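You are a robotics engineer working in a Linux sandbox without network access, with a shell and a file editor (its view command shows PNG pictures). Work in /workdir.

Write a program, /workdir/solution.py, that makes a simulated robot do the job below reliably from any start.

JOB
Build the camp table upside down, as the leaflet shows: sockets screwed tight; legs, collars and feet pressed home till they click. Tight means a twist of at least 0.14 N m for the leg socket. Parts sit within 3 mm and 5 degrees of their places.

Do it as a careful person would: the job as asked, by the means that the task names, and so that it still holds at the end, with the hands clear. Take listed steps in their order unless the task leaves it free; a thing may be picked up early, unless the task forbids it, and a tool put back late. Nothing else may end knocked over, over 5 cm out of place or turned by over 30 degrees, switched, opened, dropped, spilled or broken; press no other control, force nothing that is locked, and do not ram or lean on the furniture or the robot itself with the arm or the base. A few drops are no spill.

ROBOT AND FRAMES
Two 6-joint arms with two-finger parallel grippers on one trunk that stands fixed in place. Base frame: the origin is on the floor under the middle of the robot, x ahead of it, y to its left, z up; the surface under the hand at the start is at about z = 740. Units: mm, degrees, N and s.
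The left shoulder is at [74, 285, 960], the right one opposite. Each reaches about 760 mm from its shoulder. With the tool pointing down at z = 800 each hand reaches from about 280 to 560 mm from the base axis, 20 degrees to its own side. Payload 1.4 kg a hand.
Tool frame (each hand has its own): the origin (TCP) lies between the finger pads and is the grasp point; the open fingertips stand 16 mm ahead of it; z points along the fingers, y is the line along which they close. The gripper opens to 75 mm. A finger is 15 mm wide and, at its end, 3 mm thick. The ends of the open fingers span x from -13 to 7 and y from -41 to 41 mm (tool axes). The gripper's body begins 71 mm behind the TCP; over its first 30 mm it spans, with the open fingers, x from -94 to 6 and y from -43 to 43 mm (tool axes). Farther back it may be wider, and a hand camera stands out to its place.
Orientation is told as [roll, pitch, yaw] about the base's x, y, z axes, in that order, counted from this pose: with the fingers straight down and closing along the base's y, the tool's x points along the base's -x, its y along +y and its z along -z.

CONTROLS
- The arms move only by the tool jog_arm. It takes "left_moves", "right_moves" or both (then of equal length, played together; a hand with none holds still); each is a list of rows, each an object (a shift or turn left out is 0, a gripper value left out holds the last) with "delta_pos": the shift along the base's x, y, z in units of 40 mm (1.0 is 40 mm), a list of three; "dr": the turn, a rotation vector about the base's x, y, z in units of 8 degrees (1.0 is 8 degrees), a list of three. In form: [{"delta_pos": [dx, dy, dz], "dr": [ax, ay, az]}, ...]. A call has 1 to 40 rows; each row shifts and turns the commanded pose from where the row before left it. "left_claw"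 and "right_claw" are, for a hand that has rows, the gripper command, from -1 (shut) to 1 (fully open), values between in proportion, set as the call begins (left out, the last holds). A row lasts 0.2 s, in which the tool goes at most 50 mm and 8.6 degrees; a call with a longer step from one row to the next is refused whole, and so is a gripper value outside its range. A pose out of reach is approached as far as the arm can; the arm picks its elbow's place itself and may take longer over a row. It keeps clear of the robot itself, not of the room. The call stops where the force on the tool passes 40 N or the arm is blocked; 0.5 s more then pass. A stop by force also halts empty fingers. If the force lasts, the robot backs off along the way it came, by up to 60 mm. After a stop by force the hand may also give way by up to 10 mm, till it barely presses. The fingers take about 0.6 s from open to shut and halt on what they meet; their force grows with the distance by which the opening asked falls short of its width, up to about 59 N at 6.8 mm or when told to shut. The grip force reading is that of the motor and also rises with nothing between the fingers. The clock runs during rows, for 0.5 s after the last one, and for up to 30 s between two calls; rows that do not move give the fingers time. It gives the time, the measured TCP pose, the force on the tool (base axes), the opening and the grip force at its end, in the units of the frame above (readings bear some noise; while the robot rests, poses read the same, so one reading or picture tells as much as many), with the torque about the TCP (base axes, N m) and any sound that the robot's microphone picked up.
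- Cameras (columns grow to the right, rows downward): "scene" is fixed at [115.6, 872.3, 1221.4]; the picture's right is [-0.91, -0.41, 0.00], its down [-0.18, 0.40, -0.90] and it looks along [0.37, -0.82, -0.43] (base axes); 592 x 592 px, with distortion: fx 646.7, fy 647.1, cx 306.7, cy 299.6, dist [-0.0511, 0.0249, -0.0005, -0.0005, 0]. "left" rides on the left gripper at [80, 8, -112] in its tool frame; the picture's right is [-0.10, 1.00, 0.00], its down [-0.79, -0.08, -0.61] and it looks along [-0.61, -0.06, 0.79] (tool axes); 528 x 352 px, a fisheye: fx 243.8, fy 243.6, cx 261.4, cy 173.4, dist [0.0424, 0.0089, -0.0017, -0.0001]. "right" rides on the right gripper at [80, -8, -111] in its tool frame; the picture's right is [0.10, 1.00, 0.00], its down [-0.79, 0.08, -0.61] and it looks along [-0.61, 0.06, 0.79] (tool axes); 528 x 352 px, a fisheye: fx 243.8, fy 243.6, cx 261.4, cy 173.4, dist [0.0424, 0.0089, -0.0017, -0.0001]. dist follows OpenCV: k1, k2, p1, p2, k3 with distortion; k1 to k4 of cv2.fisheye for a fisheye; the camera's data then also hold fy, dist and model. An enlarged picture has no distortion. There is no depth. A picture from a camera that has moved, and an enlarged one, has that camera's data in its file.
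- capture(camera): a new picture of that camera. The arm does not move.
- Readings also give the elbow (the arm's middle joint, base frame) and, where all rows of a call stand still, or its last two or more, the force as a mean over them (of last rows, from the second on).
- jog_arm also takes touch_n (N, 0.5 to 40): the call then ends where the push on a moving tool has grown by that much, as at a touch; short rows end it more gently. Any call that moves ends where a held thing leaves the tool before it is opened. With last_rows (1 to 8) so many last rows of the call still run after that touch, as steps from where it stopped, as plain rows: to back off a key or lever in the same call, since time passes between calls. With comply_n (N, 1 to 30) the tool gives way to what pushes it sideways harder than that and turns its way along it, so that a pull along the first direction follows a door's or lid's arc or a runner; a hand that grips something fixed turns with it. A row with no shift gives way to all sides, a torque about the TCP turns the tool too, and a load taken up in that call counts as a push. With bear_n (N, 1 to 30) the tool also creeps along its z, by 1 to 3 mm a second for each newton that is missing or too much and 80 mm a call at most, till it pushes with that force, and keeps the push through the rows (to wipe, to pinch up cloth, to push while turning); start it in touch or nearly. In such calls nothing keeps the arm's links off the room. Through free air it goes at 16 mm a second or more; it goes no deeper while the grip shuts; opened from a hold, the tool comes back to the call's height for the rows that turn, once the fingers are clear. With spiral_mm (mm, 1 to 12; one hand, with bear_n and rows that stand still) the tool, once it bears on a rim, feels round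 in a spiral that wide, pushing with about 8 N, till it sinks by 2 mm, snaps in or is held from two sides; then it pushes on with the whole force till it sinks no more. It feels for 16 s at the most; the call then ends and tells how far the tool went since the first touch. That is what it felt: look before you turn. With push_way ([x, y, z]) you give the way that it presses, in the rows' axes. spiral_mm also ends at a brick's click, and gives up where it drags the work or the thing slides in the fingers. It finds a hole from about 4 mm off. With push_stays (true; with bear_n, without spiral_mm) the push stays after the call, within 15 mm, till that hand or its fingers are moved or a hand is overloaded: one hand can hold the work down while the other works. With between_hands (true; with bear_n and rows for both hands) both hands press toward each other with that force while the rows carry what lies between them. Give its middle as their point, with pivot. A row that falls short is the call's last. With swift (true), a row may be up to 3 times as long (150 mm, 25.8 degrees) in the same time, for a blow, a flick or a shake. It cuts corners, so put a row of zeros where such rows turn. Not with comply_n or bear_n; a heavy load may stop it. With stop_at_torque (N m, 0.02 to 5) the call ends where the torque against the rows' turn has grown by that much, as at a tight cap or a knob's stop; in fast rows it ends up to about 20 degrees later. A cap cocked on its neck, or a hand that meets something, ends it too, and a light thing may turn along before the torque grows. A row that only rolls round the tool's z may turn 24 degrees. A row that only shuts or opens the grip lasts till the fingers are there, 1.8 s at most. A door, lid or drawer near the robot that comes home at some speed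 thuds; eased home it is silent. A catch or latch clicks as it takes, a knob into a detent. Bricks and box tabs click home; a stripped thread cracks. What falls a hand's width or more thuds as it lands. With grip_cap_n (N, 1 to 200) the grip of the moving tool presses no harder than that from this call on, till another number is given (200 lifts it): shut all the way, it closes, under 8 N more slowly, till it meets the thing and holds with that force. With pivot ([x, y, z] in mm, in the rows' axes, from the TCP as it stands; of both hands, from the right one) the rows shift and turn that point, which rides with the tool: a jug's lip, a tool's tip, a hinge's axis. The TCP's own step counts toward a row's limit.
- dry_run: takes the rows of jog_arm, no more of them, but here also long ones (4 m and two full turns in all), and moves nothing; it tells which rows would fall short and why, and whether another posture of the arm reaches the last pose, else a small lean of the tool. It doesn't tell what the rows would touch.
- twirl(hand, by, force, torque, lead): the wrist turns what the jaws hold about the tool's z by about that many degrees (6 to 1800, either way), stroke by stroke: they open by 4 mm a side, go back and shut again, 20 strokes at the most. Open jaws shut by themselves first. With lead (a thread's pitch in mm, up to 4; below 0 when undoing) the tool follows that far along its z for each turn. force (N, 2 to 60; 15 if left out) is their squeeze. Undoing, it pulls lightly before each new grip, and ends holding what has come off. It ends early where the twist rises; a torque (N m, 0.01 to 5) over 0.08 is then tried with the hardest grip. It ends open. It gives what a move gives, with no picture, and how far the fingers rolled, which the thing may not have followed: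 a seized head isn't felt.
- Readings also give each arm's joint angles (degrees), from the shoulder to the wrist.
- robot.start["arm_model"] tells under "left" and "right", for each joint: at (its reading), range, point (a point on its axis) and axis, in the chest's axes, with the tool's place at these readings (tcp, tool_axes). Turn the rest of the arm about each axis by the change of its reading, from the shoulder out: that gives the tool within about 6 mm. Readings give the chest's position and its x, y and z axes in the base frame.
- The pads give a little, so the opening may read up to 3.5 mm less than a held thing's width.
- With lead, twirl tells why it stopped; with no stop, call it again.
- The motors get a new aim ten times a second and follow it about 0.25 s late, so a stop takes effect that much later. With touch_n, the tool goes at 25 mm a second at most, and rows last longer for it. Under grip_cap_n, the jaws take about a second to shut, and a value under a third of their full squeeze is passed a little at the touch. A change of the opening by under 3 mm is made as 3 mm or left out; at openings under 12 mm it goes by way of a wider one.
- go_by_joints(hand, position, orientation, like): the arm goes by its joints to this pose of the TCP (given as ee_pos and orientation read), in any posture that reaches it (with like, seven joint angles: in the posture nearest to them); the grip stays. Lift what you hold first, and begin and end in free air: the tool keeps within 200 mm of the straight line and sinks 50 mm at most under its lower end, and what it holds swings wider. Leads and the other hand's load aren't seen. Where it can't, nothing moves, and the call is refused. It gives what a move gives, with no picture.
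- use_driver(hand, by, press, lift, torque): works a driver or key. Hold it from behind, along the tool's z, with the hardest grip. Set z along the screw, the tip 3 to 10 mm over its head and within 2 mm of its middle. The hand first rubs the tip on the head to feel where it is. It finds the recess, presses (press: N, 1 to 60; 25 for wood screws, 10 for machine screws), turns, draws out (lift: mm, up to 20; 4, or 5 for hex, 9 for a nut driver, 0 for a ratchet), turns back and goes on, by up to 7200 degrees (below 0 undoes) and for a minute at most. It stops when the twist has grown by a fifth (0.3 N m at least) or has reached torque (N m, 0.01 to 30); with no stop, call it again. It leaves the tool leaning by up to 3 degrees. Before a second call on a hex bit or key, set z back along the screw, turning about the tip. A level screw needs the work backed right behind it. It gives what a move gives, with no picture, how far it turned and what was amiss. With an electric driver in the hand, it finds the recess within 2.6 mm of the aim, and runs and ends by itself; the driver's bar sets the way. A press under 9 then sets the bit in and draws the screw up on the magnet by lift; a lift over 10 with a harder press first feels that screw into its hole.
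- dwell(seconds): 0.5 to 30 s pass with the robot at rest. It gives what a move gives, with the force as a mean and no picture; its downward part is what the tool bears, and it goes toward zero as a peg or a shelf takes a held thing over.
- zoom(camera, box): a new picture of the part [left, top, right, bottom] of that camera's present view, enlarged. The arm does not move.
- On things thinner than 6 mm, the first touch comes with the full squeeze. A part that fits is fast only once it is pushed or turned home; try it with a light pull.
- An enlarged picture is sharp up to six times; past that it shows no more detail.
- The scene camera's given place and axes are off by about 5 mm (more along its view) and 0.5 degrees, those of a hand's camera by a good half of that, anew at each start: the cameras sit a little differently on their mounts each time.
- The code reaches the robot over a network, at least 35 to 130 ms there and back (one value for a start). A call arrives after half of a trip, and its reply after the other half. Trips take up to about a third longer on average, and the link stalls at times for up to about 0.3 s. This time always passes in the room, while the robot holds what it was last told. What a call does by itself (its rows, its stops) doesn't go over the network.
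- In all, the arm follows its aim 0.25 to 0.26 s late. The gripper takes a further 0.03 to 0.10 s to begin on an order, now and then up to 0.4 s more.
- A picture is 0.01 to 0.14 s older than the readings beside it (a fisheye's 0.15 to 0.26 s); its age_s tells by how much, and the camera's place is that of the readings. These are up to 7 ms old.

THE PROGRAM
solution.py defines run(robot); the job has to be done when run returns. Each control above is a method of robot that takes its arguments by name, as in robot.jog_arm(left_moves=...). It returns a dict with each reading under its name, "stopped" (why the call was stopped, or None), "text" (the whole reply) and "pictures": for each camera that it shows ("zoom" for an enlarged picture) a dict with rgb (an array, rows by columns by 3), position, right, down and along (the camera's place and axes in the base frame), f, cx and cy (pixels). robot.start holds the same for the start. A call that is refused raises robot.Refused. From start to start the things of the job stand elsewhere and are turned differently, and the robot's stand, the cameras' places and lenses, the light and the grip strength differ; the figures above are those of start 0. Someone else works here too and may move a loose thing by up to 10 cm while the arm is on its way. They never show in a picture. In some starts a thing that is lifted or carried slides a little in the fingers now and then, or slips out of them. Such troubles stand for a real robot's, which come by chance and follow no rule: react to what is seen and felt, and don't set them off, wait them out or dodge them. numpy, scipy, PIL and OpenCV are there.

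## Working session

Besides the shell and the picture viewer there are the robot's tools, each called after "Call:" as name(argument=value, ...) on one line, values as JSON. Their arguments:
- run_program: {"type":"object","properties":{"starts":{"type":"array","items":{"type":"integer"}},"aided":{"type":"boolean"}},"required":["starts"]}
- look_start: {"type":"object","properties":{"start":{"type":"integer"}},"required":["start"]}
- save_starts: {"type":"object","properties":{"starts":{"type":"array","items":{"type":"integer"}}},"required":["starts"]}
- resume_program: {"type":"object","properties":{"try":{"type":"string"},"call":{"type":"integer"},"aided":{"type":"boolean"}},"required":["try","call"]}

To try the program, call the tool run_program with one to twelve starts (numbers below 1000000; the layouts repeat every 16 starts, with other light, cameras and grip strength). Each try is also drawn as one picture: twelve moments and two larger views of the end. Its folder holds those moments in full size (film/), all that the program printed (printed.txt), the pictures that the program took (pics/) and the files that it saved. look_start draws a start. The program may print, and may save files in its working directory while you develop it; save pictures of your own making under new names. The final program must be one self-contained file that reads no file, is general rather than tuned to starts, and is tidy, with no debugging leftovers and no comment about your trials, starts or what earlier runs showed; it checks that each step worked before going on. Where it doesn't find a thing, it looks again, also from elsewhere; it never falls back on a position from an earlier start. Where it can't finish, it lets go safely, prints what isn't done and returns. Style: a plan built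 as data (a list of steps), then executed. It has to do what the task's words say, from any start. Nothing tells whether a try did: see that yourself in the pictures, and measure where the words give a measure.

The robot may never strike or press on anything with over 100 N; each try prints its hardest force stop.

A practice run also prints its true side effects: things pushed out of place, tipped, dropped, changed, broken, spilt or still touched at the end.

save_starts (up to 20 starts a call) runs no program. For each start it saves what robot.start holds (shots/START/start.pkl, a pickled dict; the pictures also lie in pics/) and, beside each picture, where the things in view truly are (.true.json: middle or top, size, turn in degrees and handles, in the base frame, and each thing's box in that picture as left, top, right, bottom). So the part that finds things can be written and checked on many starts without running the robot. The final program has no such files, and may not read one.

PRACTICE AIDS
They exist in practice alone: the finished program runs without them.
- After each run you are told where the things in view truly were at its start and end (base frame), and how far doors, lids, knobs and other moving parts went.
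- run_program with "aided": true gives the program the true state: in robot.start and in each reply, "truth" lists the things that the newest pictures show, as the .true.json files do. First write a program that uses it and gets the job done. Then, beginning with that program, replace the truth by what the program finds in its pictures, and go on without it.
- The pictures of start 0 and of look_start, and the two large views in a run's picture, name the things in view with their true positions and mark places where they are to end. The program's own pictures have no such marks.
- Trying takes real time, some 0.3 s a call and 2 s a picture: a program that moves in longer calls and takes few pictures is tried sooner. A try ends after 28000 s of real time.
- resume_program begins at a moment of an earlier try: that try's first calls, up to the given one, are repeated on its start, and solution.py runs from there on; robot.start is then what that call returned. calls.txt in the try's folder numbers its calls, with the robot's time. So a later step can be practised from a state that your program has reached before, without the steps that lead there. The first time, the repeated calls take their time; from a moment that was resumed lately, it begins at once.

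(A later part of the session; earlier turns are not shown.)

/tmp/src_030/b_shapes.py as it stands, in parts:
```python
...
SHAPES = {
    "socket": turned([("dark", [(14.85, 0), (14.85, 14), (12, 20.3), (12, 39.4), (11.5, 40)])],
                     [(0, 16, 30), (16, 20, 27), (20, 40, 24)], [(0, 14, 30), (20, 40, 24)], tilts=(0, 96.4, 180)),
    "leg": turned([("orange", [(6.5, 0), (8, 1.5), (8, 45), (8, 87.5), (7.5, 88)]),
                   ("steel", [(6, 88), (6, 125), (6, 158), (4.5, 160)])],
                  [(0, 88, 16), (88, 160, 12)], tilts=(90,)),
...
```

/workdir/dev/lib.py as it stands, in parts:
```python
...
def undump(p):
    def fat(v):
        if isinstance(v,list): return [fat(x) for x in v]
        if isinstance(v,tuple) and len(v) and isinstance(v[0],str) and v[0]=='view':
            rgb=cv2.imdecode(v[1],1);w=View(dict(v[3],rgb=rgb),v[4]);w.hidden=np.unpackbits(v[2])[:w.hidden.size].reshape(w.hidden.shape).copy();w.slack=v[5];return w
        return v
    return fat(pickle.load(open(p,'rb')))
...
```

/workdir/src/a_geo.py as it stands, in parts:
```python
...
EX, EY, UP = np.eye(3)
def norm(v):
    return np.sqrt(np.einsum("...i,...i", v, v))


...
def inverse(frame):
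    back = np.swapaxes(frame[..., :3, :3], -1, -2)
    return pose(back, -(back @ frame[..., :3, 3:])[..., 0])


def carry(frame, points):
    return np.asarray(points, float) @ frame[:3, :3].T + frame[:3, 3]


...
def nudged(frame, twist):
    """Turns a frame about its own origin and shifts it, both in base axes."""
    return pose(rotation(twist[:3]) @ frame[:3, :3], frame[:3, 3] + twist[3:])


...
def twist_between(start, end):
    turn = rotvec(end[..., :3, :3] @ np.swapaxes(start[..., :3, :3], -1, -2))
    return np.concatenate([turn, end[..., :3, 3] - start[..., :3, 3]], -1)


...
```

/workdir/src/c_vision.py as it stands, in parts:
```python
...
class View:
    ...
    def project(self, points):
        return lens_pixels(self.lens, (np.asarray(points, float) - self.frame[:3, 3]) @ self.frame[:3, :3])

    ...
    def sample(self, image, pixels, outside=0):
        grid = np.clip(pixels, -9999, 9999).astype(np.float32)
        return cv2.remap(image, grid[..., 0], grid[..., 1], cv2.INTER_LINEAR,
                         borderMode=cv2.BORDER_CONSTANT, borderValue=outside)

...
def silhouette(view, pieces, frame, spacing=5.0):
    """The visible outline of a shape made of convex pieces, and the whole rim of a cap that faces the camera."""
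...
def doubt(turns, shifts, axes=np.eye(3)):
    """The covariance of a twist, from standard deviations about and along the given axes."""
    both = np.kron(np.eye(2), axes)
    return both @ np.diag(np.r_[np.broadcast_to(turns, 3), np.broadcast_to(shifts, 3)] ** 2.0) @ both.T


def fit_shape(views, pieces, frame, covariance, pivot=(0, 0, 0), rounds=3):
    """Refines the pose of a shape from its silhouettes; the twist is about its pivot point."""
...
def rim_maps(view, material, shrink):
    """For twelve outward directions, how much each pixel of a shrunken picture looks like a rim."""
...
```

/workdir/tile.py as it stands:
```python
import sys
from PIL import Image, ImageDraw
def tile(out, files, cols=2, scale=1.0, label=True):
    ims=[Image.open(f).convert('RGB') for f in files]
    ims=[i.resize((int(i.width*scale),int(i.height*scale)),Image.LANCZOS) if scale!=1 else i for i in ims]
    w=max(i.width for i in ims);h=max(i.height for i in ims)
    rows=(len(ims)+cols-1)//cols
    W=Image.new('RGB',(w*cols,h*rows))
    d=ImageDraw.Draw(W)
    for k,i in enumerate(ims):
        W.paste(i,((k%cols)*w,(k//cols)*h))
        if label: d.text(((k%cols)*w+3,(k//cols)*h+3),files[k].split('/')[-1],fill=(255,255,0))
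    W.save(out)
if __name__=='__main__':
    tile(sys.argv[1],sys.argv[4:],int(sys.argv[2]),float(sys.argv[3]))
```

```bash
cd /workdir; cat src/c_vision.py
```

```text
# ---------------------------------------------------------------- pictures and edges


def camera_pose(picture):
    u, _, v = np.linalg.svd(np.c_[picture["right"], picture["down"], picture["along"]])
    return pose(u @ v, picture["position"])


class View:
    """A picture, where it was taken from (slack is that place's covariance), and the pixels to ignore."""

    def __init__(self, picture, frame):
        self.lens = {key: value for key, value in picture.items() if key != "rgb"}
        self.frame, self.slack = frame, 1e-4 * np.eye(3)
        self.rgb = picture["rgb"]
        self.image = cv2.GaussianBlur(self.rgb.astype(np.float32), (0, 0), 0.7)
        self.hidden = np.zeros(self.rgb.shape[:2], np.uint8)
        if self.lens.get("model") == "fisheye":
            rows, columns = np.indices(self.hidden.shape)
            self.hidden[np.hypot(columns - self.lens["cx"], rows - self.lens["cy"]) > self.rgb.shape[1] / 2] = 1

    def project(self, points):
        return lens_pixels(self.lens, (np.asarray(points, float) - self.frame[:3, 3]) @ self.frame[:3, :3])

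    def distance(self, point):
        return norm(np.asarray(point) - self.frame[:3, 3])

    def on_level(self, pixels, height):
        """Where the rays through these pixels meet a level plane."""
        rays = lens_rays(self.lens, pixels) @ self.frame[:3, :3].T
        return self.frame[:3, 3] + rays * ((height - self.frame[2, 3]) / np.minimum(rays[..., 2:], -1e-3))

    def sample(self, image, pixels, outside=0):
        grid = np.clip(pixels, -9999, 9999).astype(np.float32)
        return cv2.remap(image, grid[..., 0], grid[..., 1], cv2.INTER_LINEAR,
                         borderMode=cv2.BORDER_CONSTANT, borderValue=outside)

    def sees(self, points):
        return self.sample(self.hidden, self.project(points).reshape(1, -1, 2), 1)[0] == 0

    def hide(self, vertices, margin=0.0):
        """Masks a convex body, grown by a margin in mm."""
        local = (vertices - self.frame[:3, 3]) @ self.frame[:3, :3]
        if self.lens.get("model") == "fisheye":
            a, b = np.triu_indices(len(local[::1 + len(local) // 12]), 1)
            few = local[::1 + len(local) // 12]
            local = np.vstack([local, (few[a] + few[b]) / 2])
        local = local[local[:, 2] > 0.2 * norm(local)]
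        if len(local) > 2:
            pixels = np.clip(lens_pixels(self.lens, local), -5000, 5000)
            hull = cv2.convexHull(np.round(pixels).astype(np.int32))
            cv2.fillConvexPoly(self.hidden, hull, 1)
            grow = int(2 * margin * self.lens["f"] / norm(local).max())
            cv2.polylines(self.hidden, [hull], True, 1, max(1, grow))

    def without(self, pieces, frame, margin):
        """A copy in which a shape is masked."""
        view = copy.copy(self)
        view.hidden = self.hidden.copy()
        for _, vertices in pieces:
            view.hide(carry(frame, vertices), margin)
        return view


def fisheye_gain(k, t):
    return 1 + t**2 * (k[0] + t**2 * (k[1] + t**2 * (k[2] + t**2 * k[3])))


def radial_gain(k, r2):
    return 1 + r2 * (k[0] + r2 * (k[1] + r2 * k[4]))


def lens_pixels(lens, local):
    flat, depth = local[..., :2], local[..., 2:]
    if lens.get("model") == "fisheye":
        t = np.arctan2(norm(flat)[..., None], depth)
        flat = unit(flat) * t * fisheye_gain(lens["dist"], np.minimum(t, 1.6))
    else:
        flat = flat / np.maximum(depth, 1e-3)
        if lens.get("model"):
            flat = flat * radial_gain(lens["dist"], np.minimum(norm(flat)[..., None] ** 2, 1.5))
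    return flat * [lens["f"], lens.get("fy", lens["f"])] + [lens["cx"], lens["cy"]]


def lens_rays(lens, pixels):
    seen = (np.asarray(pixels, float) - [lens["cx"], lens["cy"]]) / [lens["f"], lens.get("fy", lens["f"])]
    flat = seen
    for _ in range(6 if lens.get("model") else 0):
        r = norm(flat)[..., None]
        flat = seen / (fisheye_gain(lens["dist"], r) if lens["model"] == "fisheye" else radial_gain(lens["dist"], r**2))
    r = norm(flat)[..., None]
    if lens.get("model") == "fisheye":
        return np.concatenate([unit(flat) * np.sin(r), np.cos(r)], -1)
    return unit(np.concatenate([flat, np.ones_like(r)], -1))


TINTS = {"green": np.float32([-1, 2, -1]) / 0.14, "mat": np.float32([-1, 0, 1]) / 0.14,
         "blue": np.float32([-1, 0, 1]) / 0.18, "orange": np.float32([1, -1, 0]) / 0.14}


def mixed(colour, weights=np.ones(3, np.float32)):
    return (colour.reshape(-1, 3) @ weights).reshape(colour.shape[:-1])


def tint(colour, material):
    """About 1 or more where a colour is that of the material rather than grey."""
    return mixed(colour, TINTS[material]) / (mixed(colour) + 25)


def greyness(colour):
    """From 0 to 1: how free a colour is of the tints of wood, collars and the top."""
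    return np.clip(3 - 2 * np.maximum(np.abs(tint(colour, "blue")), tint(colour, "green")), 0, 1)


def contrast(material, inside, outside):
    """From 0 to 1: how much a step in colour looks like the rim of this material."""
    if material in TINTS:
        return np.clip(1.25 * (tint(inside, material) - tint(outside, material)) - 0.25, 0, 1)
    steps = np.log((outside + 8) / (inside + 8))
    darker = mixed(steps) / 3
    hue = sum(np.abs(tint(outside, name) - tint(inside, name)) for name in ("green", "blue"))
    if material == "steel":
        value = np.minimum(norm(steps) / 0.4, 0.7) + np.minimum(hue, 0.5)
    elif material == "dark":
        value = (np.maximum(darker, -0.35 * darker) / 0.25 + np.maximum(hue - 0.4, 0)).clip(0, 1) * greyness(inside)
    else:
        value = (np.maximum(darker, darker * (-1 if material == "cap" else -0.3)) / 0.15 + 2 * hue).clip(0, 1) * greyness(inside)
    return np.clip(1.25 * value - 0.25, 0, 1)


@dataclass
class Outline:
    """Points of a model's outline with their outward normals in the picture."""
    points: np.ndarray
    normals: np.ndarray
    materials: np.ndarray

    def only(self, keep):
        return Outline(self.points[keep], self.normals[keep], self.materials[keep])

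    def slopes(self, view, centre):
        """Pixels moved along each normal for a twist of the points about a centre."""
        here = view.project(self.points)
        by_shift = np.stack([np.sum((view.project(self.points + 0.1 * axis) - here) * self.normals, -1)
                             for axis in np.eye(3)], -1) / 0.1
        return np.c_[np.radians(np.cross(self.points - centre, by_shift)), by_shift]


def silhouette(view, pieces, frame, spacing=5.0):
    """The visible outline of a shape made of convex pieces, and the whole rim of a cap that faces the camera."""
    cover = np.zeros_like(view.hidden)
    points, normals, materials = [], [], []
    for material, vertices in pieces:
        corners = carry(frame, vertices)
        pixels = np.clip(view.project(corners), -3000, 3000)
        loop = cv2.convexHull(pixels.astype(np.float32), returnPoints=False)[:, 0]
        cv2.fillConvexPoly(cover, np.round(pixels[loop] * 16).astype(np.int32), 1, shift=4)
        ahead = np.roll(loop, -1)
        run = pixels[ahead] - pixels[loop]
        ends = np.cumsum(norm(run))
        marks = np.arange(min(spacing, ends[-1]) / 2, ends[-1], spacing)
        k = np.searchsorted(ends, marks)
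        back = ((ends[k] - marks) / np.maximum(norm(run[k]), 1e-9))[:, None]
        points.append(corners[ahead[k]] * (1 - back) + corners[loop[k]] * back)
        normals.append(unit(np.c_[run[k, 1], -run[k, 0]]))
        materials += [material] * len(k)
    line = Outline(np.vstack(points), np.vstack(normals), np.array(materials))
    if not len(line.points):
        return line
    beyond = view.project(line.points) + 1.8 * line.normals
    facing = (line.materials == "cap") & (unit(view.frame[:3, 3] - line.points) @ frame[:3, 2] > 0.3)
    return line.only(((view.sample(cover, beyond[None], 1)[0] == 0) | facing) & view.sees(line.points))


def straight_edges(view, frame, runs, spacing):
    """The visible outline of straight edges given as (start, end, outward, material)."""
    points, alongs, outwards, materials = [], [], [], []
    for start, end, outward, material in runs:
        count = int(math.dist(start, end) / spacing) + 1
        points.append(carry(frame, np.linspace(start, end, count)))
        alongs.append(np.tile(frame[:3, :3] @ unit(np.subtract(end, start)), (count, 1)))
        outwards.append(np.tile(frame[:3, :3] @ outward, (count, 1)))
        materials += [material] * count
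    points = np.vstack(points)
    here = view.project(points)
    along = unit(view.project(points + np.vstack(alongs)) - here)
    normals = np.c_[along[:, 1], -along[:, 0]]
    normals *= np.sign(np.sum((view.project(points + np.vstack(outwards)) - here) * normals, -1))[:, None]
    apart = norm(np.diff(here, axis=0, prepend=here[:1] + 99))
    spaced = np.diff(np.floor(np.cumsum(np.minimum(apart, 4)) / 4), prepend=-1) > 0
    return Outline(points, normals, np.array(materials)).only(view.sees(points) & spaced)


def scan(view, line, reach):
    """Edges found along each normal within a reach in pixels: their offsets and strengths."""
    offsets = np.arange(-reach - 4, reach + 5, dtype=float)
    grid = view.project(line.points)[:, None] + line.normals[:, None] * offsets[:, None]
    along = line.normals[:, None, ::-1] * [1, -1]
    colour = sum(view.sample(view.image, grid + step * along) for step in (-1.6, 0, 1.6)) / 3
    blind = maximum_filter1d(view.sample(view.hidden, grid, 1), 7, axis=1)[:, 4:-4]
    slope = norm(gaussian_filter1d(colour, 0.7, axis=1, order=1))
    before, peak, after = slope[:, 3:-5], slope[:, 4:-4], slope[:, 5:-3]
    inside, outside = (colour[:, 1:-7] + colour[:, 2:-6]) / 2, (colour[:, 6:-2] + colour[:, 7:-1]) / 2
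    strength = np.zeros(peak.shape)
    for material in set(line.materials):
        rows = line.materials == material
        strength[rows] = contrast(material, inside[rows], outside[rows])
    strength *= (peak > before) & (peak >= after) & (blind == 0)
    strength *= np.clip(2.5 * peak / (maximum_filter1d(peak, 7, axis=1) + 1e-6) - 1, 0, 1)
    bend = np.minimum(before - 2 * peak + after, -1e-6)
    return offsets[4:-4] + np.clip(0.5 * (before - after) / bend, -0.5, 0.5), strength


def best_guess(slopes, strength, mean, covariance, rng):
    """Cross-entropy search for the change that puts most outline points on an edge."""
    reach = strength.shape[1] // 2
    rows = np.arange(len(slopes))
    weight = np.linalg.inv(covariance)
    centre, spread = mean, covariance
    for _ in range(5):
        blur = max(1.0, 0.25 * math.sqrt(np.mean(np.sum(slopes @ spread * slopes, -1))))
        table = gaussian_filter1d(maximum_filter1d(strength, 1 + 2 * int(blur), axis=1), blur / 2, axis=1)
        guesses = centre + rng.standard_normal((300, len(mean))) @ np.linalg.cholesky(spread).T
        guesses[0] = centre
        columns = np.clip(np.rint(guesses @ slopes.T).astype(int) + reach, 0, 2 * reach)
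        merit = 60 * table[rows, columns].mean(-1) - 0.5 * np.sum((guesses - mean) @ weight * (guesses - mean), -1)
        elite = guesses[np.argsort(-merit)[:15]]
        centre, spread = elite[:5].mean(0), 0.7 * np.cov(elite.T) + 0.2 * spread
    return elite[0]


def align(outlines, covariance, noise, rounds=3, seed=0):
    """Fits a model's parameters to the edges in some pictures.

    outlines(x) lists (view, outline, slopes) for parameters x, whose prior is zero with this
    covariance. Returns x, its covariance, and how well each outline point is matched.
    """
    rng = np.random.default_rng(seed)
    weight = np.linalg.inv(covariance)
    x, final, matched = np.zeros(len(covariance)), covariance, np.zeros(0)
    for turn in range(rounds):
        seen = [entry for entry in outlines(x) if len(entry[2])]
        if not seen:
            return x, covariance, np.zeros(0)
        slopes = np.vstack([entry[2] for entry in seen])
        doubt = covariance * 0.06**turn
        spread = math.sqrt(np.percentile(np.sum(slopes @ doubt * slopes, -1), 80))
        scans = [scan(view, line, int(np.clip(3 * spread, 5, 70))) for view, line, _ in seen]
        offsets, strength = (np.vstack(part) for part in zip(*scans))
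        step = best_guess(slopes, strength, np.zeros(len(x)), doubt, rng) if spread > 1.5 else np.zeros(len(x))
        rows = np.arange(len(slopes))
        for tolerance in (3.0, 2.0, 1.5, 1.0, 1.0):
            closeness = strength * np.exp(-0.5 * ((offsets - (slopes @ step)[:, None]) / tolerance) ** 2)
            k = closeness.argmax(1)
            matched = closeness[rows, k]
            pull = slopes.T * matched / noise**2
            final = np.linalg.inv(pull @ slopes + weight)
            step = final @ (pull @ offsets[rows, k] - weight @ x)
        x = x + step
    return x, final, strength[rows, k] * (np.abs(offsets[rows, k] - slopes @ step) < 2)


@dataclass
class Fit:
    frame: np.ndarray
    covariance: np.ndarray
    matched: np.ndarray

    @property
    def quality(self):
        return float(self.matched.sum() / max(len(self.matched), 12))


def doubt(turns, shifts, axes=np.eye(3)):
    """The covariance of a twist, from standard deviations about and along the given axes."""
    both = np.kron(np.eye(2), axes)
    return both @ np.diag(np.r_[np.broadcast_to(turns, 3), np.broadcast_to(shifts, 3)] ** 2.0) @ both.T


def fit_shape(views, pieces, frame, covariance, pivot=(0, 0, 0), rounds=3):
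    """Refines the pose of a shape from its silhouettes; the twist is about its pivot point."""
    start, back = frame @ shift(*pivot), shift(*np.negative(pivot))

    def outlines(x):
        entries = []
        for k, view in enumerate(views):
            slack = slice(6 + 3 * k, 9 + 3 * k)
            centred = moved(nudged(start, x[:6]), x[slack])
            line = silhouette(view, pieces, centred @ back)
            slopes = np.zeros((len(line.points), len(x)))
            slopes[:, :6] = line.slopes(view, centred[:3, 3])
            slopes[:, slack] = slopes[:, 3:6]
            entries.append((view, line, slopes))
        return entries

    x, final, matched = align(outlines, block_diag(covariance, *[view.slack for view in views]), 1.5, rounds)
    return Fit(nudged(start, x[:6]) @ back, final[:6, :6], matched)


def best_fit(views, pieces, guesses, covariance):
    """The first good fit from a run of guesses, or else the best."""
    fits = []
    for frame in guesses:
        fits.append(fit_shape(views, pieces, frame, covariance, rounds=4))
        if fits[-1].quality > 0.72:
            break
    return max(fits, key=lambda fit: fit.quality)


def anchored(view, support, frame):
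    """The view, shifted until a shape that it shows is exactly at its pose; None if that isn't seen well."""
    fit = fit_shape([view], support.pieces, frame, doubt(0.02, [2.5, 2.5, 1.5]), support.mouth)
    if fit.quality < 0.4:
        return None
    view = copy.copy(view)
    view.frame = moved(view.frame, carry(frame, support.mouth) - carry(fit.frame, support.mouth))
    view.slack = fit.covariance[3:, 3:] + np.diag([0.15, 0.15, 0.9]) ** 2
    return view


def rim_maps(view, material, shrink):
    """For twelve outward directions, how much each pixel of a shrunken picture looks like a rim."""
    small = cv2.resize(view.image, None, fx=1 / shrink, fy=1 / shrink, interpolation=cv2.INTER_AREA)
    blind = cv2.dilate(cv2.resize(view.hidden, small.shape[1::-1], interpolation=cv2.INTER_NEAREST), np.ones((3, 3)))
    grid = np.moveaxis(np.indices(blind.shape, np.float32)[::-1], 0, -1)
    around = [cv2.remap(small, grid + step, None, cv2.INTER_LINEAR, borderMode=cv2.BORDER_REPLICATE)
              for step in RING[::4].astype(np.float32)]
    changes, maps = [norm(around[k] - around[k - 6]) for k in range(6)], []
    for k, outside in enumerate(around):
        sharp = np.clip(2 - 2.2 * changes[(k + 3) % 6] / (changes[k % 6] + 1e-3), 0, 1)
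        spread = cv2.GaussianBlur(cv2.dilate(contrast(material, around[k - 6], outside) * sharp, np.ones((3, 3))), (0, 0), 1.0)
        maps.append(np.where(blind, 0.3, spread))
    return np.array(maps, np.float32)


def search(view, guesses, reach):
    """Slides each guess (kind, pose) up to a reach in mm across the picture; lists (score, kind, pose), best first."""
    centre = carry(guesses[0][1], SHAPES[guesses[0][0]].middle)
    scale = norm(view.project(centre + view.frame[:3, 0]) - view.project(centre))
    shrink = max(1.0, scale / 1.5)
    far = int(reach * scale / shrink) + 1
    maps = functools.cache(lambda material: np.pad(rim_maps(view, material, shrink), [(0, 0)] + [(far, far)] * 2,
                                                   constant_values=0.2))
    found = []
    for kind, frame in guesses:
        line = silhouette(view, SHAPES[kind].pieces, frame, 2.5 * shrink)
        pixels = np.clip((view.project(line.points) + 0.5) / shrink, 0, np.array(view.hidden.shape[::-1]) / shrink - 2)
        directions = np.rint(np.arctan2(line.normals[:, 1], line.normals[:, 0]) * 6 / math.pi).astype(int)
        scores = np.zeros((2 * far + 1, 2 * far + 1), np.float32)
        for material, direction, (u, v) in zip(line.materials, directions, pixels.astype(int)):
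            scores += maps(material)[direction, v:v + 2 * far + 1, u:u + 2 * far + 1]
        step = (np.array(np.unravel_index(scores.argmax(), scores.shape))[::-1] - far) * shrink
        middle = carry(frame, SHAPES[kind].middle)
        there = view.on_level(view.project(middle) + step, middle[2])
        found.append((scores.max() / max(len(pixels), 20), kind, moved(frame, there - middle)))
    return sorted(found, key=lambda entry: -entry[0])
```

```bash
cd /workdir/runs/030_start46/dbg; python /workdir/tile.py /tmp/a.png 4 0.75 0751_gauge_longbrace_63_0.jpg 0751_gauge_longbrace_63_1.jpg 0755_gauge_longbrace_68_2.jpg 0755_gauge_longbrace_68_3.jpg 0784_gauge_longbrace_82_0.jpg 0784_gauge_longbrace_82_1.jpg 0784_gauge_longbrace_82_2.jpg 0784_gauge_longbrace_82_3.jpg; python -c "
from PIL import Image;print(Image.open('/tmp/a.png').size)"
```

```text
(1584, 792)
```

View /tmp/a.png

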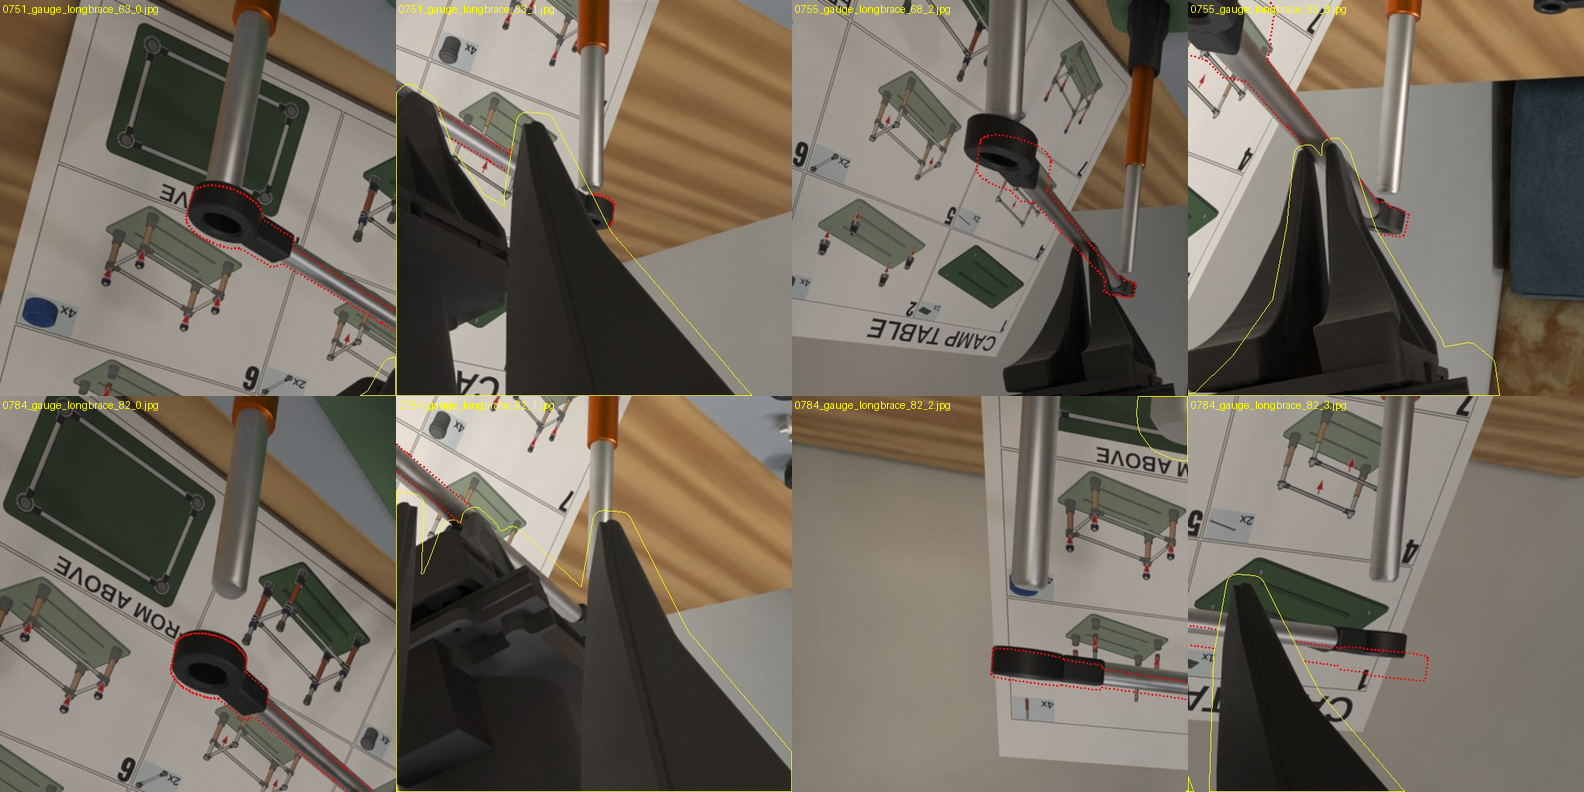

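```bash
cd /workdir; cat dev/lib.py; cat src/a_geo.py | sed -n 1,110p; ls runs/030_*/dump | grep -c gauge_longbrace; ls runs/0{26,27,28,29}_*/dump 2>/dev/null | grep -c gauge_longbrace; df -h /workdir | tail -1
```

```text
import glob,os
_src=os.environ.get('SRC','/workdir/src')
for _f in sorted(glob.glob(_src+'/[a-z]_*.py')): exec(compile(open(_f).read(),_f,'exec'),globals())
np.set_printoptions(precision=2,suppress=True,linewidth=170)

import pickle
def undump(p):
    def fat(v):
        if isinstance(v,list): return [fat(x) for x in v]
        if isinstance(v,tuple) and len(v) and isinstance(v[0],str) and v[0]=='view':
            rgb=cv2.imdecode(v[1],1);w=View(dict(v[3],rgb=rgb),v[4]);w.hidden=np.unpackbits(v[2])[:w.hidden.size].reshape(w.hidden.shape).copy();w.slack=v[5];return w
        return v
    return fat(pickle.load(open(p,'rb')))
def draw(v,lines,path=None):
    from PIL import Image
    im=np.clip(v.rgb*(150/max(np.percentile(v.rgb,80),40)),0,255).astype(np.uint8)
    cs,_=cv2.findContours(v.hidden,cv2.RETR_LIST,cv2.CHAIN_APPROX_NONE);cv2.drawContours(im,cs,-1,(255,255,0),1)
    for l in lines:
        for u in v.project(l.points): cv2.circle(im,(int(round(u[0])),int(round(u[1]))),1,(255,0,0),-1)
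    if path: Image.fromarray(im).save(path)
    return im
class _Fake:
    def __init__(s,start): s.start=start
def load(cp):
    bel,parts,st,arms,start=pickle.load(open('/workdir/runs/'+cp,'rb'));b=Builder(_Fake(start));vars(b.belief).update(bel);b.world.parts=[Part(**p) for p in parts];vars(b).update(st)
    b.link.reply=st.get('reply_',start)
    return b
def setq(b,h,q):
    T=forward(h,np.array(q,float));a=b.link;a.reply=dict(a.reply)
    a.reply[h+'_ee_pos']=T[:3,3];a.reply[h+'_orientation']=Rotation.from_matrix(T[:3,:3]@np.diag([-1.,1,-1])).as_euler('xyz',degrees=True)
"""Builds the camp table upside down: sockets, legs, braces, collars and feet.

The hand cameras calibrate the arms against the board and the table top, and measure every
part before it is gripped, in the fingers and where it ends up. A small planner picks hand,
grip and path, and sets a part down in between where one grip can't do the move.
Lengths are in mm, angles in degrees, poses are 4x4 matrices in the robot's base frame.
"""
import contextlib
import copy
import functools
import itertools
import math
import re
from dataclasses import dataclass, field, replace

import cv2
import numpy as np
from scipy.linalg import block_diag
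from scipy.ndimage import gaussian_filter1d, maximum_filter1d
from scipy.sparse.csgraph import dijkstra
from scipy.spatial.distance import cdist
from scipy.spatial.transform import Rotation

cv2.setNumThreads(1)


class Setback(Exception):
    """An attempt didn't work out; looking again and retrying may help."""


class Outdated(Setback):
    """A closer look has shown that a move needs planning anew."""


class Stopped(Setback):
    """The robot ended a move early."""


# ---------------------------------------------------------------- rigid motion

EX, EY, UP = np.eye(3)


def norm(v):
    return np.sqrt(np.einsum("...i,...i", v, v))


def unit(v):
    v = np.asarray(v, float)
    return v / np.maximum(norm(v), 1e-12)[..., None]


def rotation(vector):
    return Rotation.from_rotvec(vector, degrees=True).as_matrix()


def rotvec(matrix):
    return Rotation.from_matrix(matrix).as_rotvec(degrees=True)


def pose(turn=np.eye(3), at=(0, 0, 0)):
    turn, at = np.asarray(turn, float), np.asarray(at, float)
    out = np.zeros(np.broadcast_shapes(turn.shape[:-2], at.shape[:-1]) + (4, 4))
    out[..., :3, :3], out[..., :3, 3], out[..., 3, 3] = turn, at, 1
    return out


def shift(x=0.0, y=0.0, z=0.0):
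    return pose(at=(x, y, z))


def spin(axis, degrees):
    return pose(rotation(np.multiply.outer(np.asarray(degrees, float), axis)))


def inverse(frame):
    back = np.swapaxes(frame[..., :3, :3], -1, -2)
    return pose(back, -(back @ frame[..., :3, 3:])[..., 0])


def carry(frame, points):
    return np.asarray(points, float) @ frame[:3, :3].T + frame[:3, 3]


def moved(frame, by):
    return pose(frame[..., :3, :3], frame[..., :3, 3] + by)


def nudged(frame, twist):
    """Turns a frame about its own origin and shifts it, both in base axes."""
    return pose(rotation(twist[:3]) @ frame[:3, :3], frame[:3, 3] + twist[3:])


def swung(frame, pivot, degrees):
    """Turns a frame about the upright through a point."""
    return pose(at=pivot) @ spin(UP, degrees) @ moved(frame, -pivot)


def twist_between(start, end):
    turn = rotvec(end[..., :3, :3] @ np.swapaxes(start[..., :3, :3], -1, -2))
    return np.concatenate([turn, end[..., :3, 3] - start[..., :3, 3]], -1)


def angle(a, b):
    return np.degrees(np.arccos(np.clip(np.sum(unit(a) * unit(b), -1), -1, 1)))


def pointing(heading, tilt, at):
    """A tool pose: fingers down, then tilted toward the heading."""
    return pose(at=at) @ spin(UP, heading) @ spin(EY, 180 - np.asarray(tilt, float))
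185
48
/dev/vda        252G  9.2G   72G  12% /
```

```bash
cd /workdir; cat > dev/v1.py <<'EOF'
exec(open('/workdir/dev/lib.py').read())
import sys,time,collections
class Matcher:
    def __init__(self, view, point, reach):
        scale = norm(view.project(point + view.frame[:3, 0]) - view.project(point))
        self.view, self.shrink = view, max(1.0, scale / 1.5)
        self.far, self.maps = int(reach * scale / self.shrink) + 1, {}
    def scores(self, pieces, frame):
        view, shrink, size = self.view, self.shrink, 2 * self.far + 1
        line = silhouette(view, pieces, frame, 2.5 * shrink)
        pixels = np.clip((view.project(line.points) + 0.5) / shrink, 0, np.array(view.hidden.shape[::-1]) / shrink - 2)
        directions = np.rint(np.arctan2(line.normals[:, 1], line.normals[:, 0]) * 6 / math.pi).astype(int)
        scores = np.zeros((size, size), np.float32)
        for material, direction, (u, v) in zip(line.materials, directions, pixels.astype(int)):
            if material not in self.maps:
                self.maps[material] = np.pad(rim_maps(view, material, shrink), [(0, 0)] + [(self.far, self.far)] * 2, constant_values=0.2)
            scores += self.maps[material][direction, v:v + size, u:u + size]
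        return scores / max(len(pixels), 20)
def find_eyes(views, shape, frame, covariance, W=25):
    tables=[]
    for view, end in itertools.product(views, (-1,1)):
        eye = carry(frame, (end*shape.rod,0,5))
        px=view.project(eye)
        if (np.abs(px - np.array(view.hidden.shape[::-1])/2) < np.array(view.hidden.shape[::-1])*0.55).all():
            m = Matcher(view, eye, 30)
            tables.append((m, eye, m.scores(shape.pieces[4:8] if end<0 else shape.pieces[8:], frame)))
    mean, spread, weight = np.zeros(6), covariance, np.linalg.inv(covariance)
    rng=np.random.default_rng(0)
    for k in range(4):
        twists = rng.multivariate_normal(mean, spread, 6000)
        merit = -0.5*np.sum(twists@weight*twists,-1)
        for m, eye, scores in tables:
            there = eye + twists[:,3:] + np.cross(np.radians(twists[:,:3]), eye-frame[:3,3])
            merit += W*m.view.sample(scores, ((m.view.project(there)-m.view.project(eye))/m.shrink+m.far)[None])[0]
        elite = twists[np.argsort(-merit)[:30]]
        mean, spread = elite.mean(0), 1.5*np.cov(elite.T)+0.02*spread
    return nudged(frame, elite[0])
if __name__=='__main__':
    groups=collections.OrderedDict()
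    for f in sorted(glob.glob(f'/workdir/runs/{sys.argv[1]}*/dump/*gauge_{sys.argv[2]}brace.pkl'),key=lambda f:(f.split('/')[3],int(f.split('/')[-1].split('_')[1]))):
        groups.setdefault((f.split('/')[3],f.split('/')[-1][:4]),[]).append(f)
    A=[]
    for key,fs in groups.items():
        views,kind,frame,cov,pivot=undump(fs[0]);shape=SHAPES[kind]
        if not views: continue
        t=time.process_time()
        old=max((fit_shape(views,shape.pieces,undump(f)[2],cov,rounds=4) for f in fs),key=lambda f:f.quality);t1=time.process_time()
        g=find_eyes(views,shape,frame,doubt([1.5,4.5,2.5],[3,3,3],frame[:3,:3]));t2=time.process_time()
        new=fit_shape(views,shape.pieces,g,doubt([2,0.8,0.6],1.2,frame[:3,:3]),rounds=3);t3=time.process_time()
        E=np.outer([-1,1],EX)*shape.rod
        d=carry(new.frame,E)-carry(old.frame,E)
        A.append((old.quality,new.quality))
        print(key,len(views),f'old {old.quality:.2f} new {new.quality:.2f}',d[0].round(1),d[1].round(1),'tw',twist_between(np.eye(4),inverse(frame)@new.frame).round(1),f'{t1-t:.1f} {t2-t1:.1f} {t3-t2:.1f}',flush=True)
        pickle.dump((fs[0],old.frame,g,new.frame),open(f'/tmp/g_{key[0][-2:]}_{key[1]}.pkl','wb'))
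    print(np.mean(A,0))
EOF
OMP_NUM_THREADS=1 python dev/v1.py 030 long
```

```text
('030_start45', '0778') 2 old 0.74 new 0.76 [0.1 0.4 1.5] [ 0.8  0.2 -0.2] tw [ 3.  -0.7  0.  -0.9 -0.7  0.3] 0.2 0.4 0.1
('030_start45', '0782') 4 old 0.69 new 0.69 [ 0.1 -0.2  0.1] [-0.1 -0.1  0.4] tw [ 2.7 -0.6 -0.  -0.9 -0.8  0.8] 1.5 2.0 0.2
('030_start45', '0824') 2 old 0.75 new 0.74 [-0.2 -0.4 -0.2] [-0.6 -0.3  0.2] tw [ 0.9 -2.3  0.3  1.2 -0.5 -3.3] 0.2 0.2 0.1
('030_start45', '0828') 4 old 0.77 new 0.77 [ 0.  -0.  -0.2] [ 0.   0.  -0.1] tw [ 0.8 -2.2  0.3  1.5 -0.8 -3.4] 0.3 0.4 0.2
('030_start45', '0849') 2 old 0.64 new 0.64 [-0.6 -0.9  0.5] [-1.3 -0.7  1.3] tw [ 0.1 -1.4  0.1 -0.3  0.6  0.2] 0.8 0.3 0.1
('030_start45', '0853') 4 old 0.70 new 0.70 [ 0.   0.  -0.1] [ 0.   0.  -0.1] tw [-0.3 -1.3  0.2 -1.2  0.4 -1. ] 1.6 0.6 0.2
('030_start46', '0751') 2 old 0.77 new 0.77 [-1.7 -1.6  0.7] [-4.3 -0.9  2.6] tw [-6.8 -0.3 -1.1 -0.5 -2.5 -4.7] 0.2 0.3 0.1
('030_start46', '0755') 4 old 0.58 new 0.62 [ 2.3  2.7 -0.7] [ 6.8  1.5 -6.1] tw [-6.4  1.   0.1 -4.   1.4 -9.2] 1.6 1.1 0.2
('030_start46', '0780') 2 old 0.83 new 0.84 [ 0.1 -0.7  0.1] [-0.8 -0.5  0.8] tw [-1.   0.3  2.4  0.5  0.9 -1.1] 0.1 0.1 0.1
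('030_start46', '0784') 4 old 0.72 new 0.78 [ 7.2 -2.  -3.8] [-0.2 -0.2  1.9] tw [-1.1 -0.8  0.9  1.3  5.1 -4.7] 1.3 0.3 0.1
('030_start46', '0809') 2 old 0.72 new 0.71 [ 0.6 -1.1 -0.1] [-2.2 -0.5  1.5] tw [-3.6  2.3  0.9  0.9  1.1 -1.4] 0.7 0.2 0.1
('030_start46', '0813') 4 old 0.67 new 0.64 [ 4.  -1.3 -2.2] [-0.5 -0.2 -0.1] tw [-4.1  1.6 -0.8  0.6  5.1 -4.2] 1.4 0.9 0.2
('030_start46', '0864') 2 old 0.53 new 0.51 [ 2.5  1.1 -2.3] [ 1.   1.5 -1. ] tw [-1.7 -2.1 -0.1  3.7  2.5 -4.1] 0.7 0.5 0.1
('030_start46', '0868') 4 old 0.48 new 0.50 [ 0.9  1.4 -0.9] [ 5.   0.2 -5.1] tw [ 3.4 -1.6  0.5  0.7  3.1 -4. ] 1.2 0.8 0.2
('030_start46', '0872') 6 old 0.42 new 0.42 [ 0.7  0.8 -1.3] [ 3.9 -0.1 -4.2] tw [ 4.1 -1.7  0.5  1.   3.  -3.7] 2.0 1.0 0.2
('030_start46', '0876') 8 old 0.43 new 0.45 [ 1.1  1.7 -0.8] [ 0.5  1.9 -0.3] tw [ 4.6 -2.4 -0.2  0.2  1.5 -1.8] 2.9 1.6 0.4
('030_start47', '0766') 2 old 0.65 new 0.83 [3.  0.6 7.9] [ 2.7  0.7 -0.5] tw [ 5.5  0.3 -0.5 -0.7  1.1  3.1] 0.5 0.3 0.1
('030_start47', '0770') 3 old 0.66 new 0.65 [-0.1 -0.1  0.3] [-0.2 -0.1  0.3] tw [ 5.7  0.4 -0.2 -1.6  2.4  2.6] 1.3 1.0 0.1
('030_start47', '0812') 1 old 0.55 new 0.56 [ 5.8 -0.6 -0.4] [-1.4  1.1 -0.5] tw [-0.2 -6.1 -2.4  0.4 -0.1 -0.9] 0.4 0.2 0.1
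('030_start47', '0816') 3 old 0.71 new 0.72 [-0.1 -0.1 -0.1] [-0.4 -0.   0.2] tw [ 0.3 -4.5 -0.1 -0.9 -0.2 -2. ] 1.2 0.4 0.1
('030_start49', '0787') 2 old 0.65 new 0.75 [ 0.2  0.2 -2.9] [ 3.6 -0.7  2.6] tw [ 1.3  1.6 -0.5 -2.  -0.9 -2.4] 0.5 0.3 0.1
('030_start49', '0791') 4 old 0.69 new 0.67 [ 0.4 -0.2  1.2] [-0.1 -0.3 -3.2] tw [ 1.8  3.1 -0.4 -2.9 -0.5 -3.6] 1.6 0.4 0.2
('030_start49', '0835') 1 old 0.79 new 0.75 [ 0.1 -0.1 -0.1] [-4.   1.4  1.6] tw [ 0.8 -3.2  0.1  0.7 -0.4 -0.9] 0.1 0.2 0.1
('030_start49', '0839') 3 old 0.69 new 0.62 [-0.6 -1.3  0.4] [ 0.1 -1.4  1.8] tw [ 0.7 -3.9  0.4  3.2 -0.4  1.1] 1.3 0.4 0.1
('030_start51', '0797') 2 old 0.74 new 0.74 [ 6.9 -2.3 -4.4] [-1.3 -0.7  0.9] tw [ 2.9 -1.1 -0.6  0.7 -0.1 -2.1] 0.2 0.2 0.1
('030_start51', '0801') 4 old 0.73 new 0.79 [ 7.9 -1.7 -3.6] [-0.2 -0.1  0.8] tw [ 3.  -0.9 -0.5  0.1  0.3 -1.5] 0.3 0.5 0.2
('030_start51', '0823') 2 old 0.71 new 0.70 [-0.6  0.8 -0.1] [ 2.   0.4 -1.6] tw [2.4 3.3 1.6 2.9 0.3 0.3] 0.7 0.2 0.1
('030_start51', '0827') 4 old 0.73 new 0.73 [ 0.3 -0.  -0.2] [ 0.1  0.  -0.1] tw [2.7 2.8 0.3 2.7 2.6 0.8] 0.3 0.5 0.2
('030_start51', '0850') 2 old 0.71 new 0.70 [-0.5 -0.5  0.4] [-1.8 -0.2  0.9] tw [-0.2  0.  -0.9 -1.   0.6 -0.9] 0.3 0.3 0.1
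('030_start51', '0854') 4 old 0.68 new 0.63 [ 7.2 -1.3 -0.2] [ 0.2  0.  -0.4] tw [ 0.9  0.9 -0.3 -2.4  3.  -1.2] 1.7 1.2 0.2
('030_start51', '0904') 2 old 0.60 new 0.54 [-2.1  0.1 -1.5] [-1.   0.1  3.5] tw [ 1.3 -2.7  0.2 -0.5 -0.5  0.3] 0.8 0.3 0.1
('030_start51', '0908') 4 old 0.61 new 0.60 [ 0.5  0.  -0.3] [ 0.5 -0.  -0.3] tw [ 6.6 -3.  -1.2  3.1 -0.2 -0.2] 1.6 0.6 0.2
('030_start51', '0922') 2 old 0.69 new 0.62 [-2.3 -3.4  1.1] [-5.6 -2.8  3.5] tw [ 4.5  0.   0.4 -0.4  2.1 -0.2] 0.9 0.3 0.1
('030_start51', '0926') 4 old 0.59 new 0.60 [ 0. -0.  0.] [ 0.1 -0.   0. ] tw [ 3.5  0.1  0.2 -0.3  3.6 -0.5] 1.6 0.5 0.2
('030_start51', '0945') 2 old 0.52 new 0.56 [-0.2 -0.5  0.2] [-0.6 -0.4  0.5] tw [ 6.   0.5  0.2 -0.  -0.2  0.3] 0.9 0.3 0.1
('030_start51', '0949') 4 old 0.56 new 0.56 [-0.   0.   0.1] [ 0.6 -0.1 -0.1] tw [5.2 0.4 0.1 0.2 0.7 0.7] 1.7 0.5 0.2
('030_start51', '0989') 2 old 0.77 new 0.75 [ 0.6  0.3 -1.8] [ 3.1 -0.1  1.3] tw [-3.2  2.3 -2.  -2.8 -0.9 -3.2] 0.3 0.3 0.1
('030_start51', '0993') 4 old 0.78 new 0.77 [-0.1  0.  -0.7] [-0.   0.   0.5] tw [-3.   2.1 -2.1 -3.1 -0.7 -2.4] 0.6 0.6 0.2
('030_start51', '1036') 1 old 0.76 new 0.70 [-2.2 -0.1 -1.8] [-0.4 -0.6  0.3] tw [ 0.7 -0.8 -0.1 -0.2 -0.1 -0. ] 0.1 0.1 0.1
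('030_start51', '1040') 3 old 0.77 new 0.77 [-0.7  0.2  0.5] [ 0.   0.  -0.1] tw [ 0.3 -0.8 -0.1  0.9 -0.4 -0.9] 0.2 0.4 0.1
('030_start53', '1020') 2 old 0.68 new 0.68 [-0.  -0.1 -0.2] [-0.1 -0.1 -0.3] tw [-7.6  1.2  1.   0.3  1.7 -4.6] 0.9 0.8 0.1
('030_start53', '1024') 4 old 0.46 new 0.62 [ 6.5 -3.5 -6.3] [ 0.   0.1 -0.9] tw [-8.4  1.4  0.9 -1.6  1.  -5.9] 2.1 1.8 0.3
('030_start53', '1028') 6 old 0.44 new 0.61 [ 3.8 -1.9 -9.3] [ 0.2 -0.3 -1. ] tw [-8.   1.4  0.9 -1.7  1.  -5.9] 2.7 1.8 0.3
('030_start53', '1032') 8 old 0.61 new 0.59 [ 0.3  0.3 -0.1] [ 0.4  0.2 -0.9] tw [-8.2  1.3  0.9 -1.7  1.1 -6.1] 3.0 1.5 0.3
('030_start53', '1078') 2 old 0.60 new 0.57 [-0.2 -1.8  0.9] [-5.8  1.3 -9.3] tw [ 1.   2.5  1.4 -0.3  2.6 -2.2] 0.6 0.6 0.1
('030_start53', '1082') 4 old 0.59 new 0.58 [-0. -0.  0.] [-0.1  0.   0.2] tw [ 0.6  0.5 -0.2  1.7 -0.5  1.1] 1.7 1.7 0.2
('030_start54', '0769') 2 old 0.83 new 0.84 [ 1.1 -0.1 -0.6] [ 0.2  0.1 -0.2] tw [ 2.7 -0.4 -0.6  0.1 -1.2 -1.2] 0.2 0.2 0.1
('030_start54', '0773') 4 old 0.86 new 0.87 [-0. -0. -0.] [-0.   0.  -0.1] tw [ 2.8 -0.9 -1.1  0.5 -0.4 -2.2] 0.3 0.7 0.2
('030_start54', '0814') 2 old 0.73 new 0.65 [ 2.8 -1.2  0.8] [-0.7 -0.3 -0.4] tw [-2.  -1.5 -0.9 -1.1 -0.8 -0.5] 0.2 0.3 0.1
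('030_start54', '0817') 3 old 0.70 new 0.62 [-0.3  0.7  1.9] [ 0.5  0.3 -1. ] tw [ 3.2 -1.8 -0.6 -1.4 -0.7 -0.9] 1.3 0.4 0.1
('030_start55', '0867') 2 old 0.81 new 0.83 [-0. -0. -0.] [-0.4  0.   0.1] tw [ 0.3  0.4  0.   0.6 -0.3 -1. ] 0.2 0.2 0.1
('030_start55', '0871') 4 old 0.77 new 0.77 [ 0.   0.  -0.1] [ 0.   0.  -0.1] tw [ 0.1  0.3 -0.   0.5 -0.2 -1.1] 0.3 0.5 0.2
('030_start55', '0910') 2 old 0.74 new 0.74 [ 4.  -0.5 -0.6] [ 0.3  0.1 -0.1] tw [ 0.1 -0.6  0.4  0.7 -1.9  0. ] 0.2 0.3 0.1
('030_start55', '0914') 4 old 0.65 new 0.74 [0.1 0.1 3.1] [ 0.2  0.  -0.9] tw [ 0.1  0.2 -0.7  0.7 -0.4  0.7] 0.3 0.6 0.2
[0.67 0.68]
```

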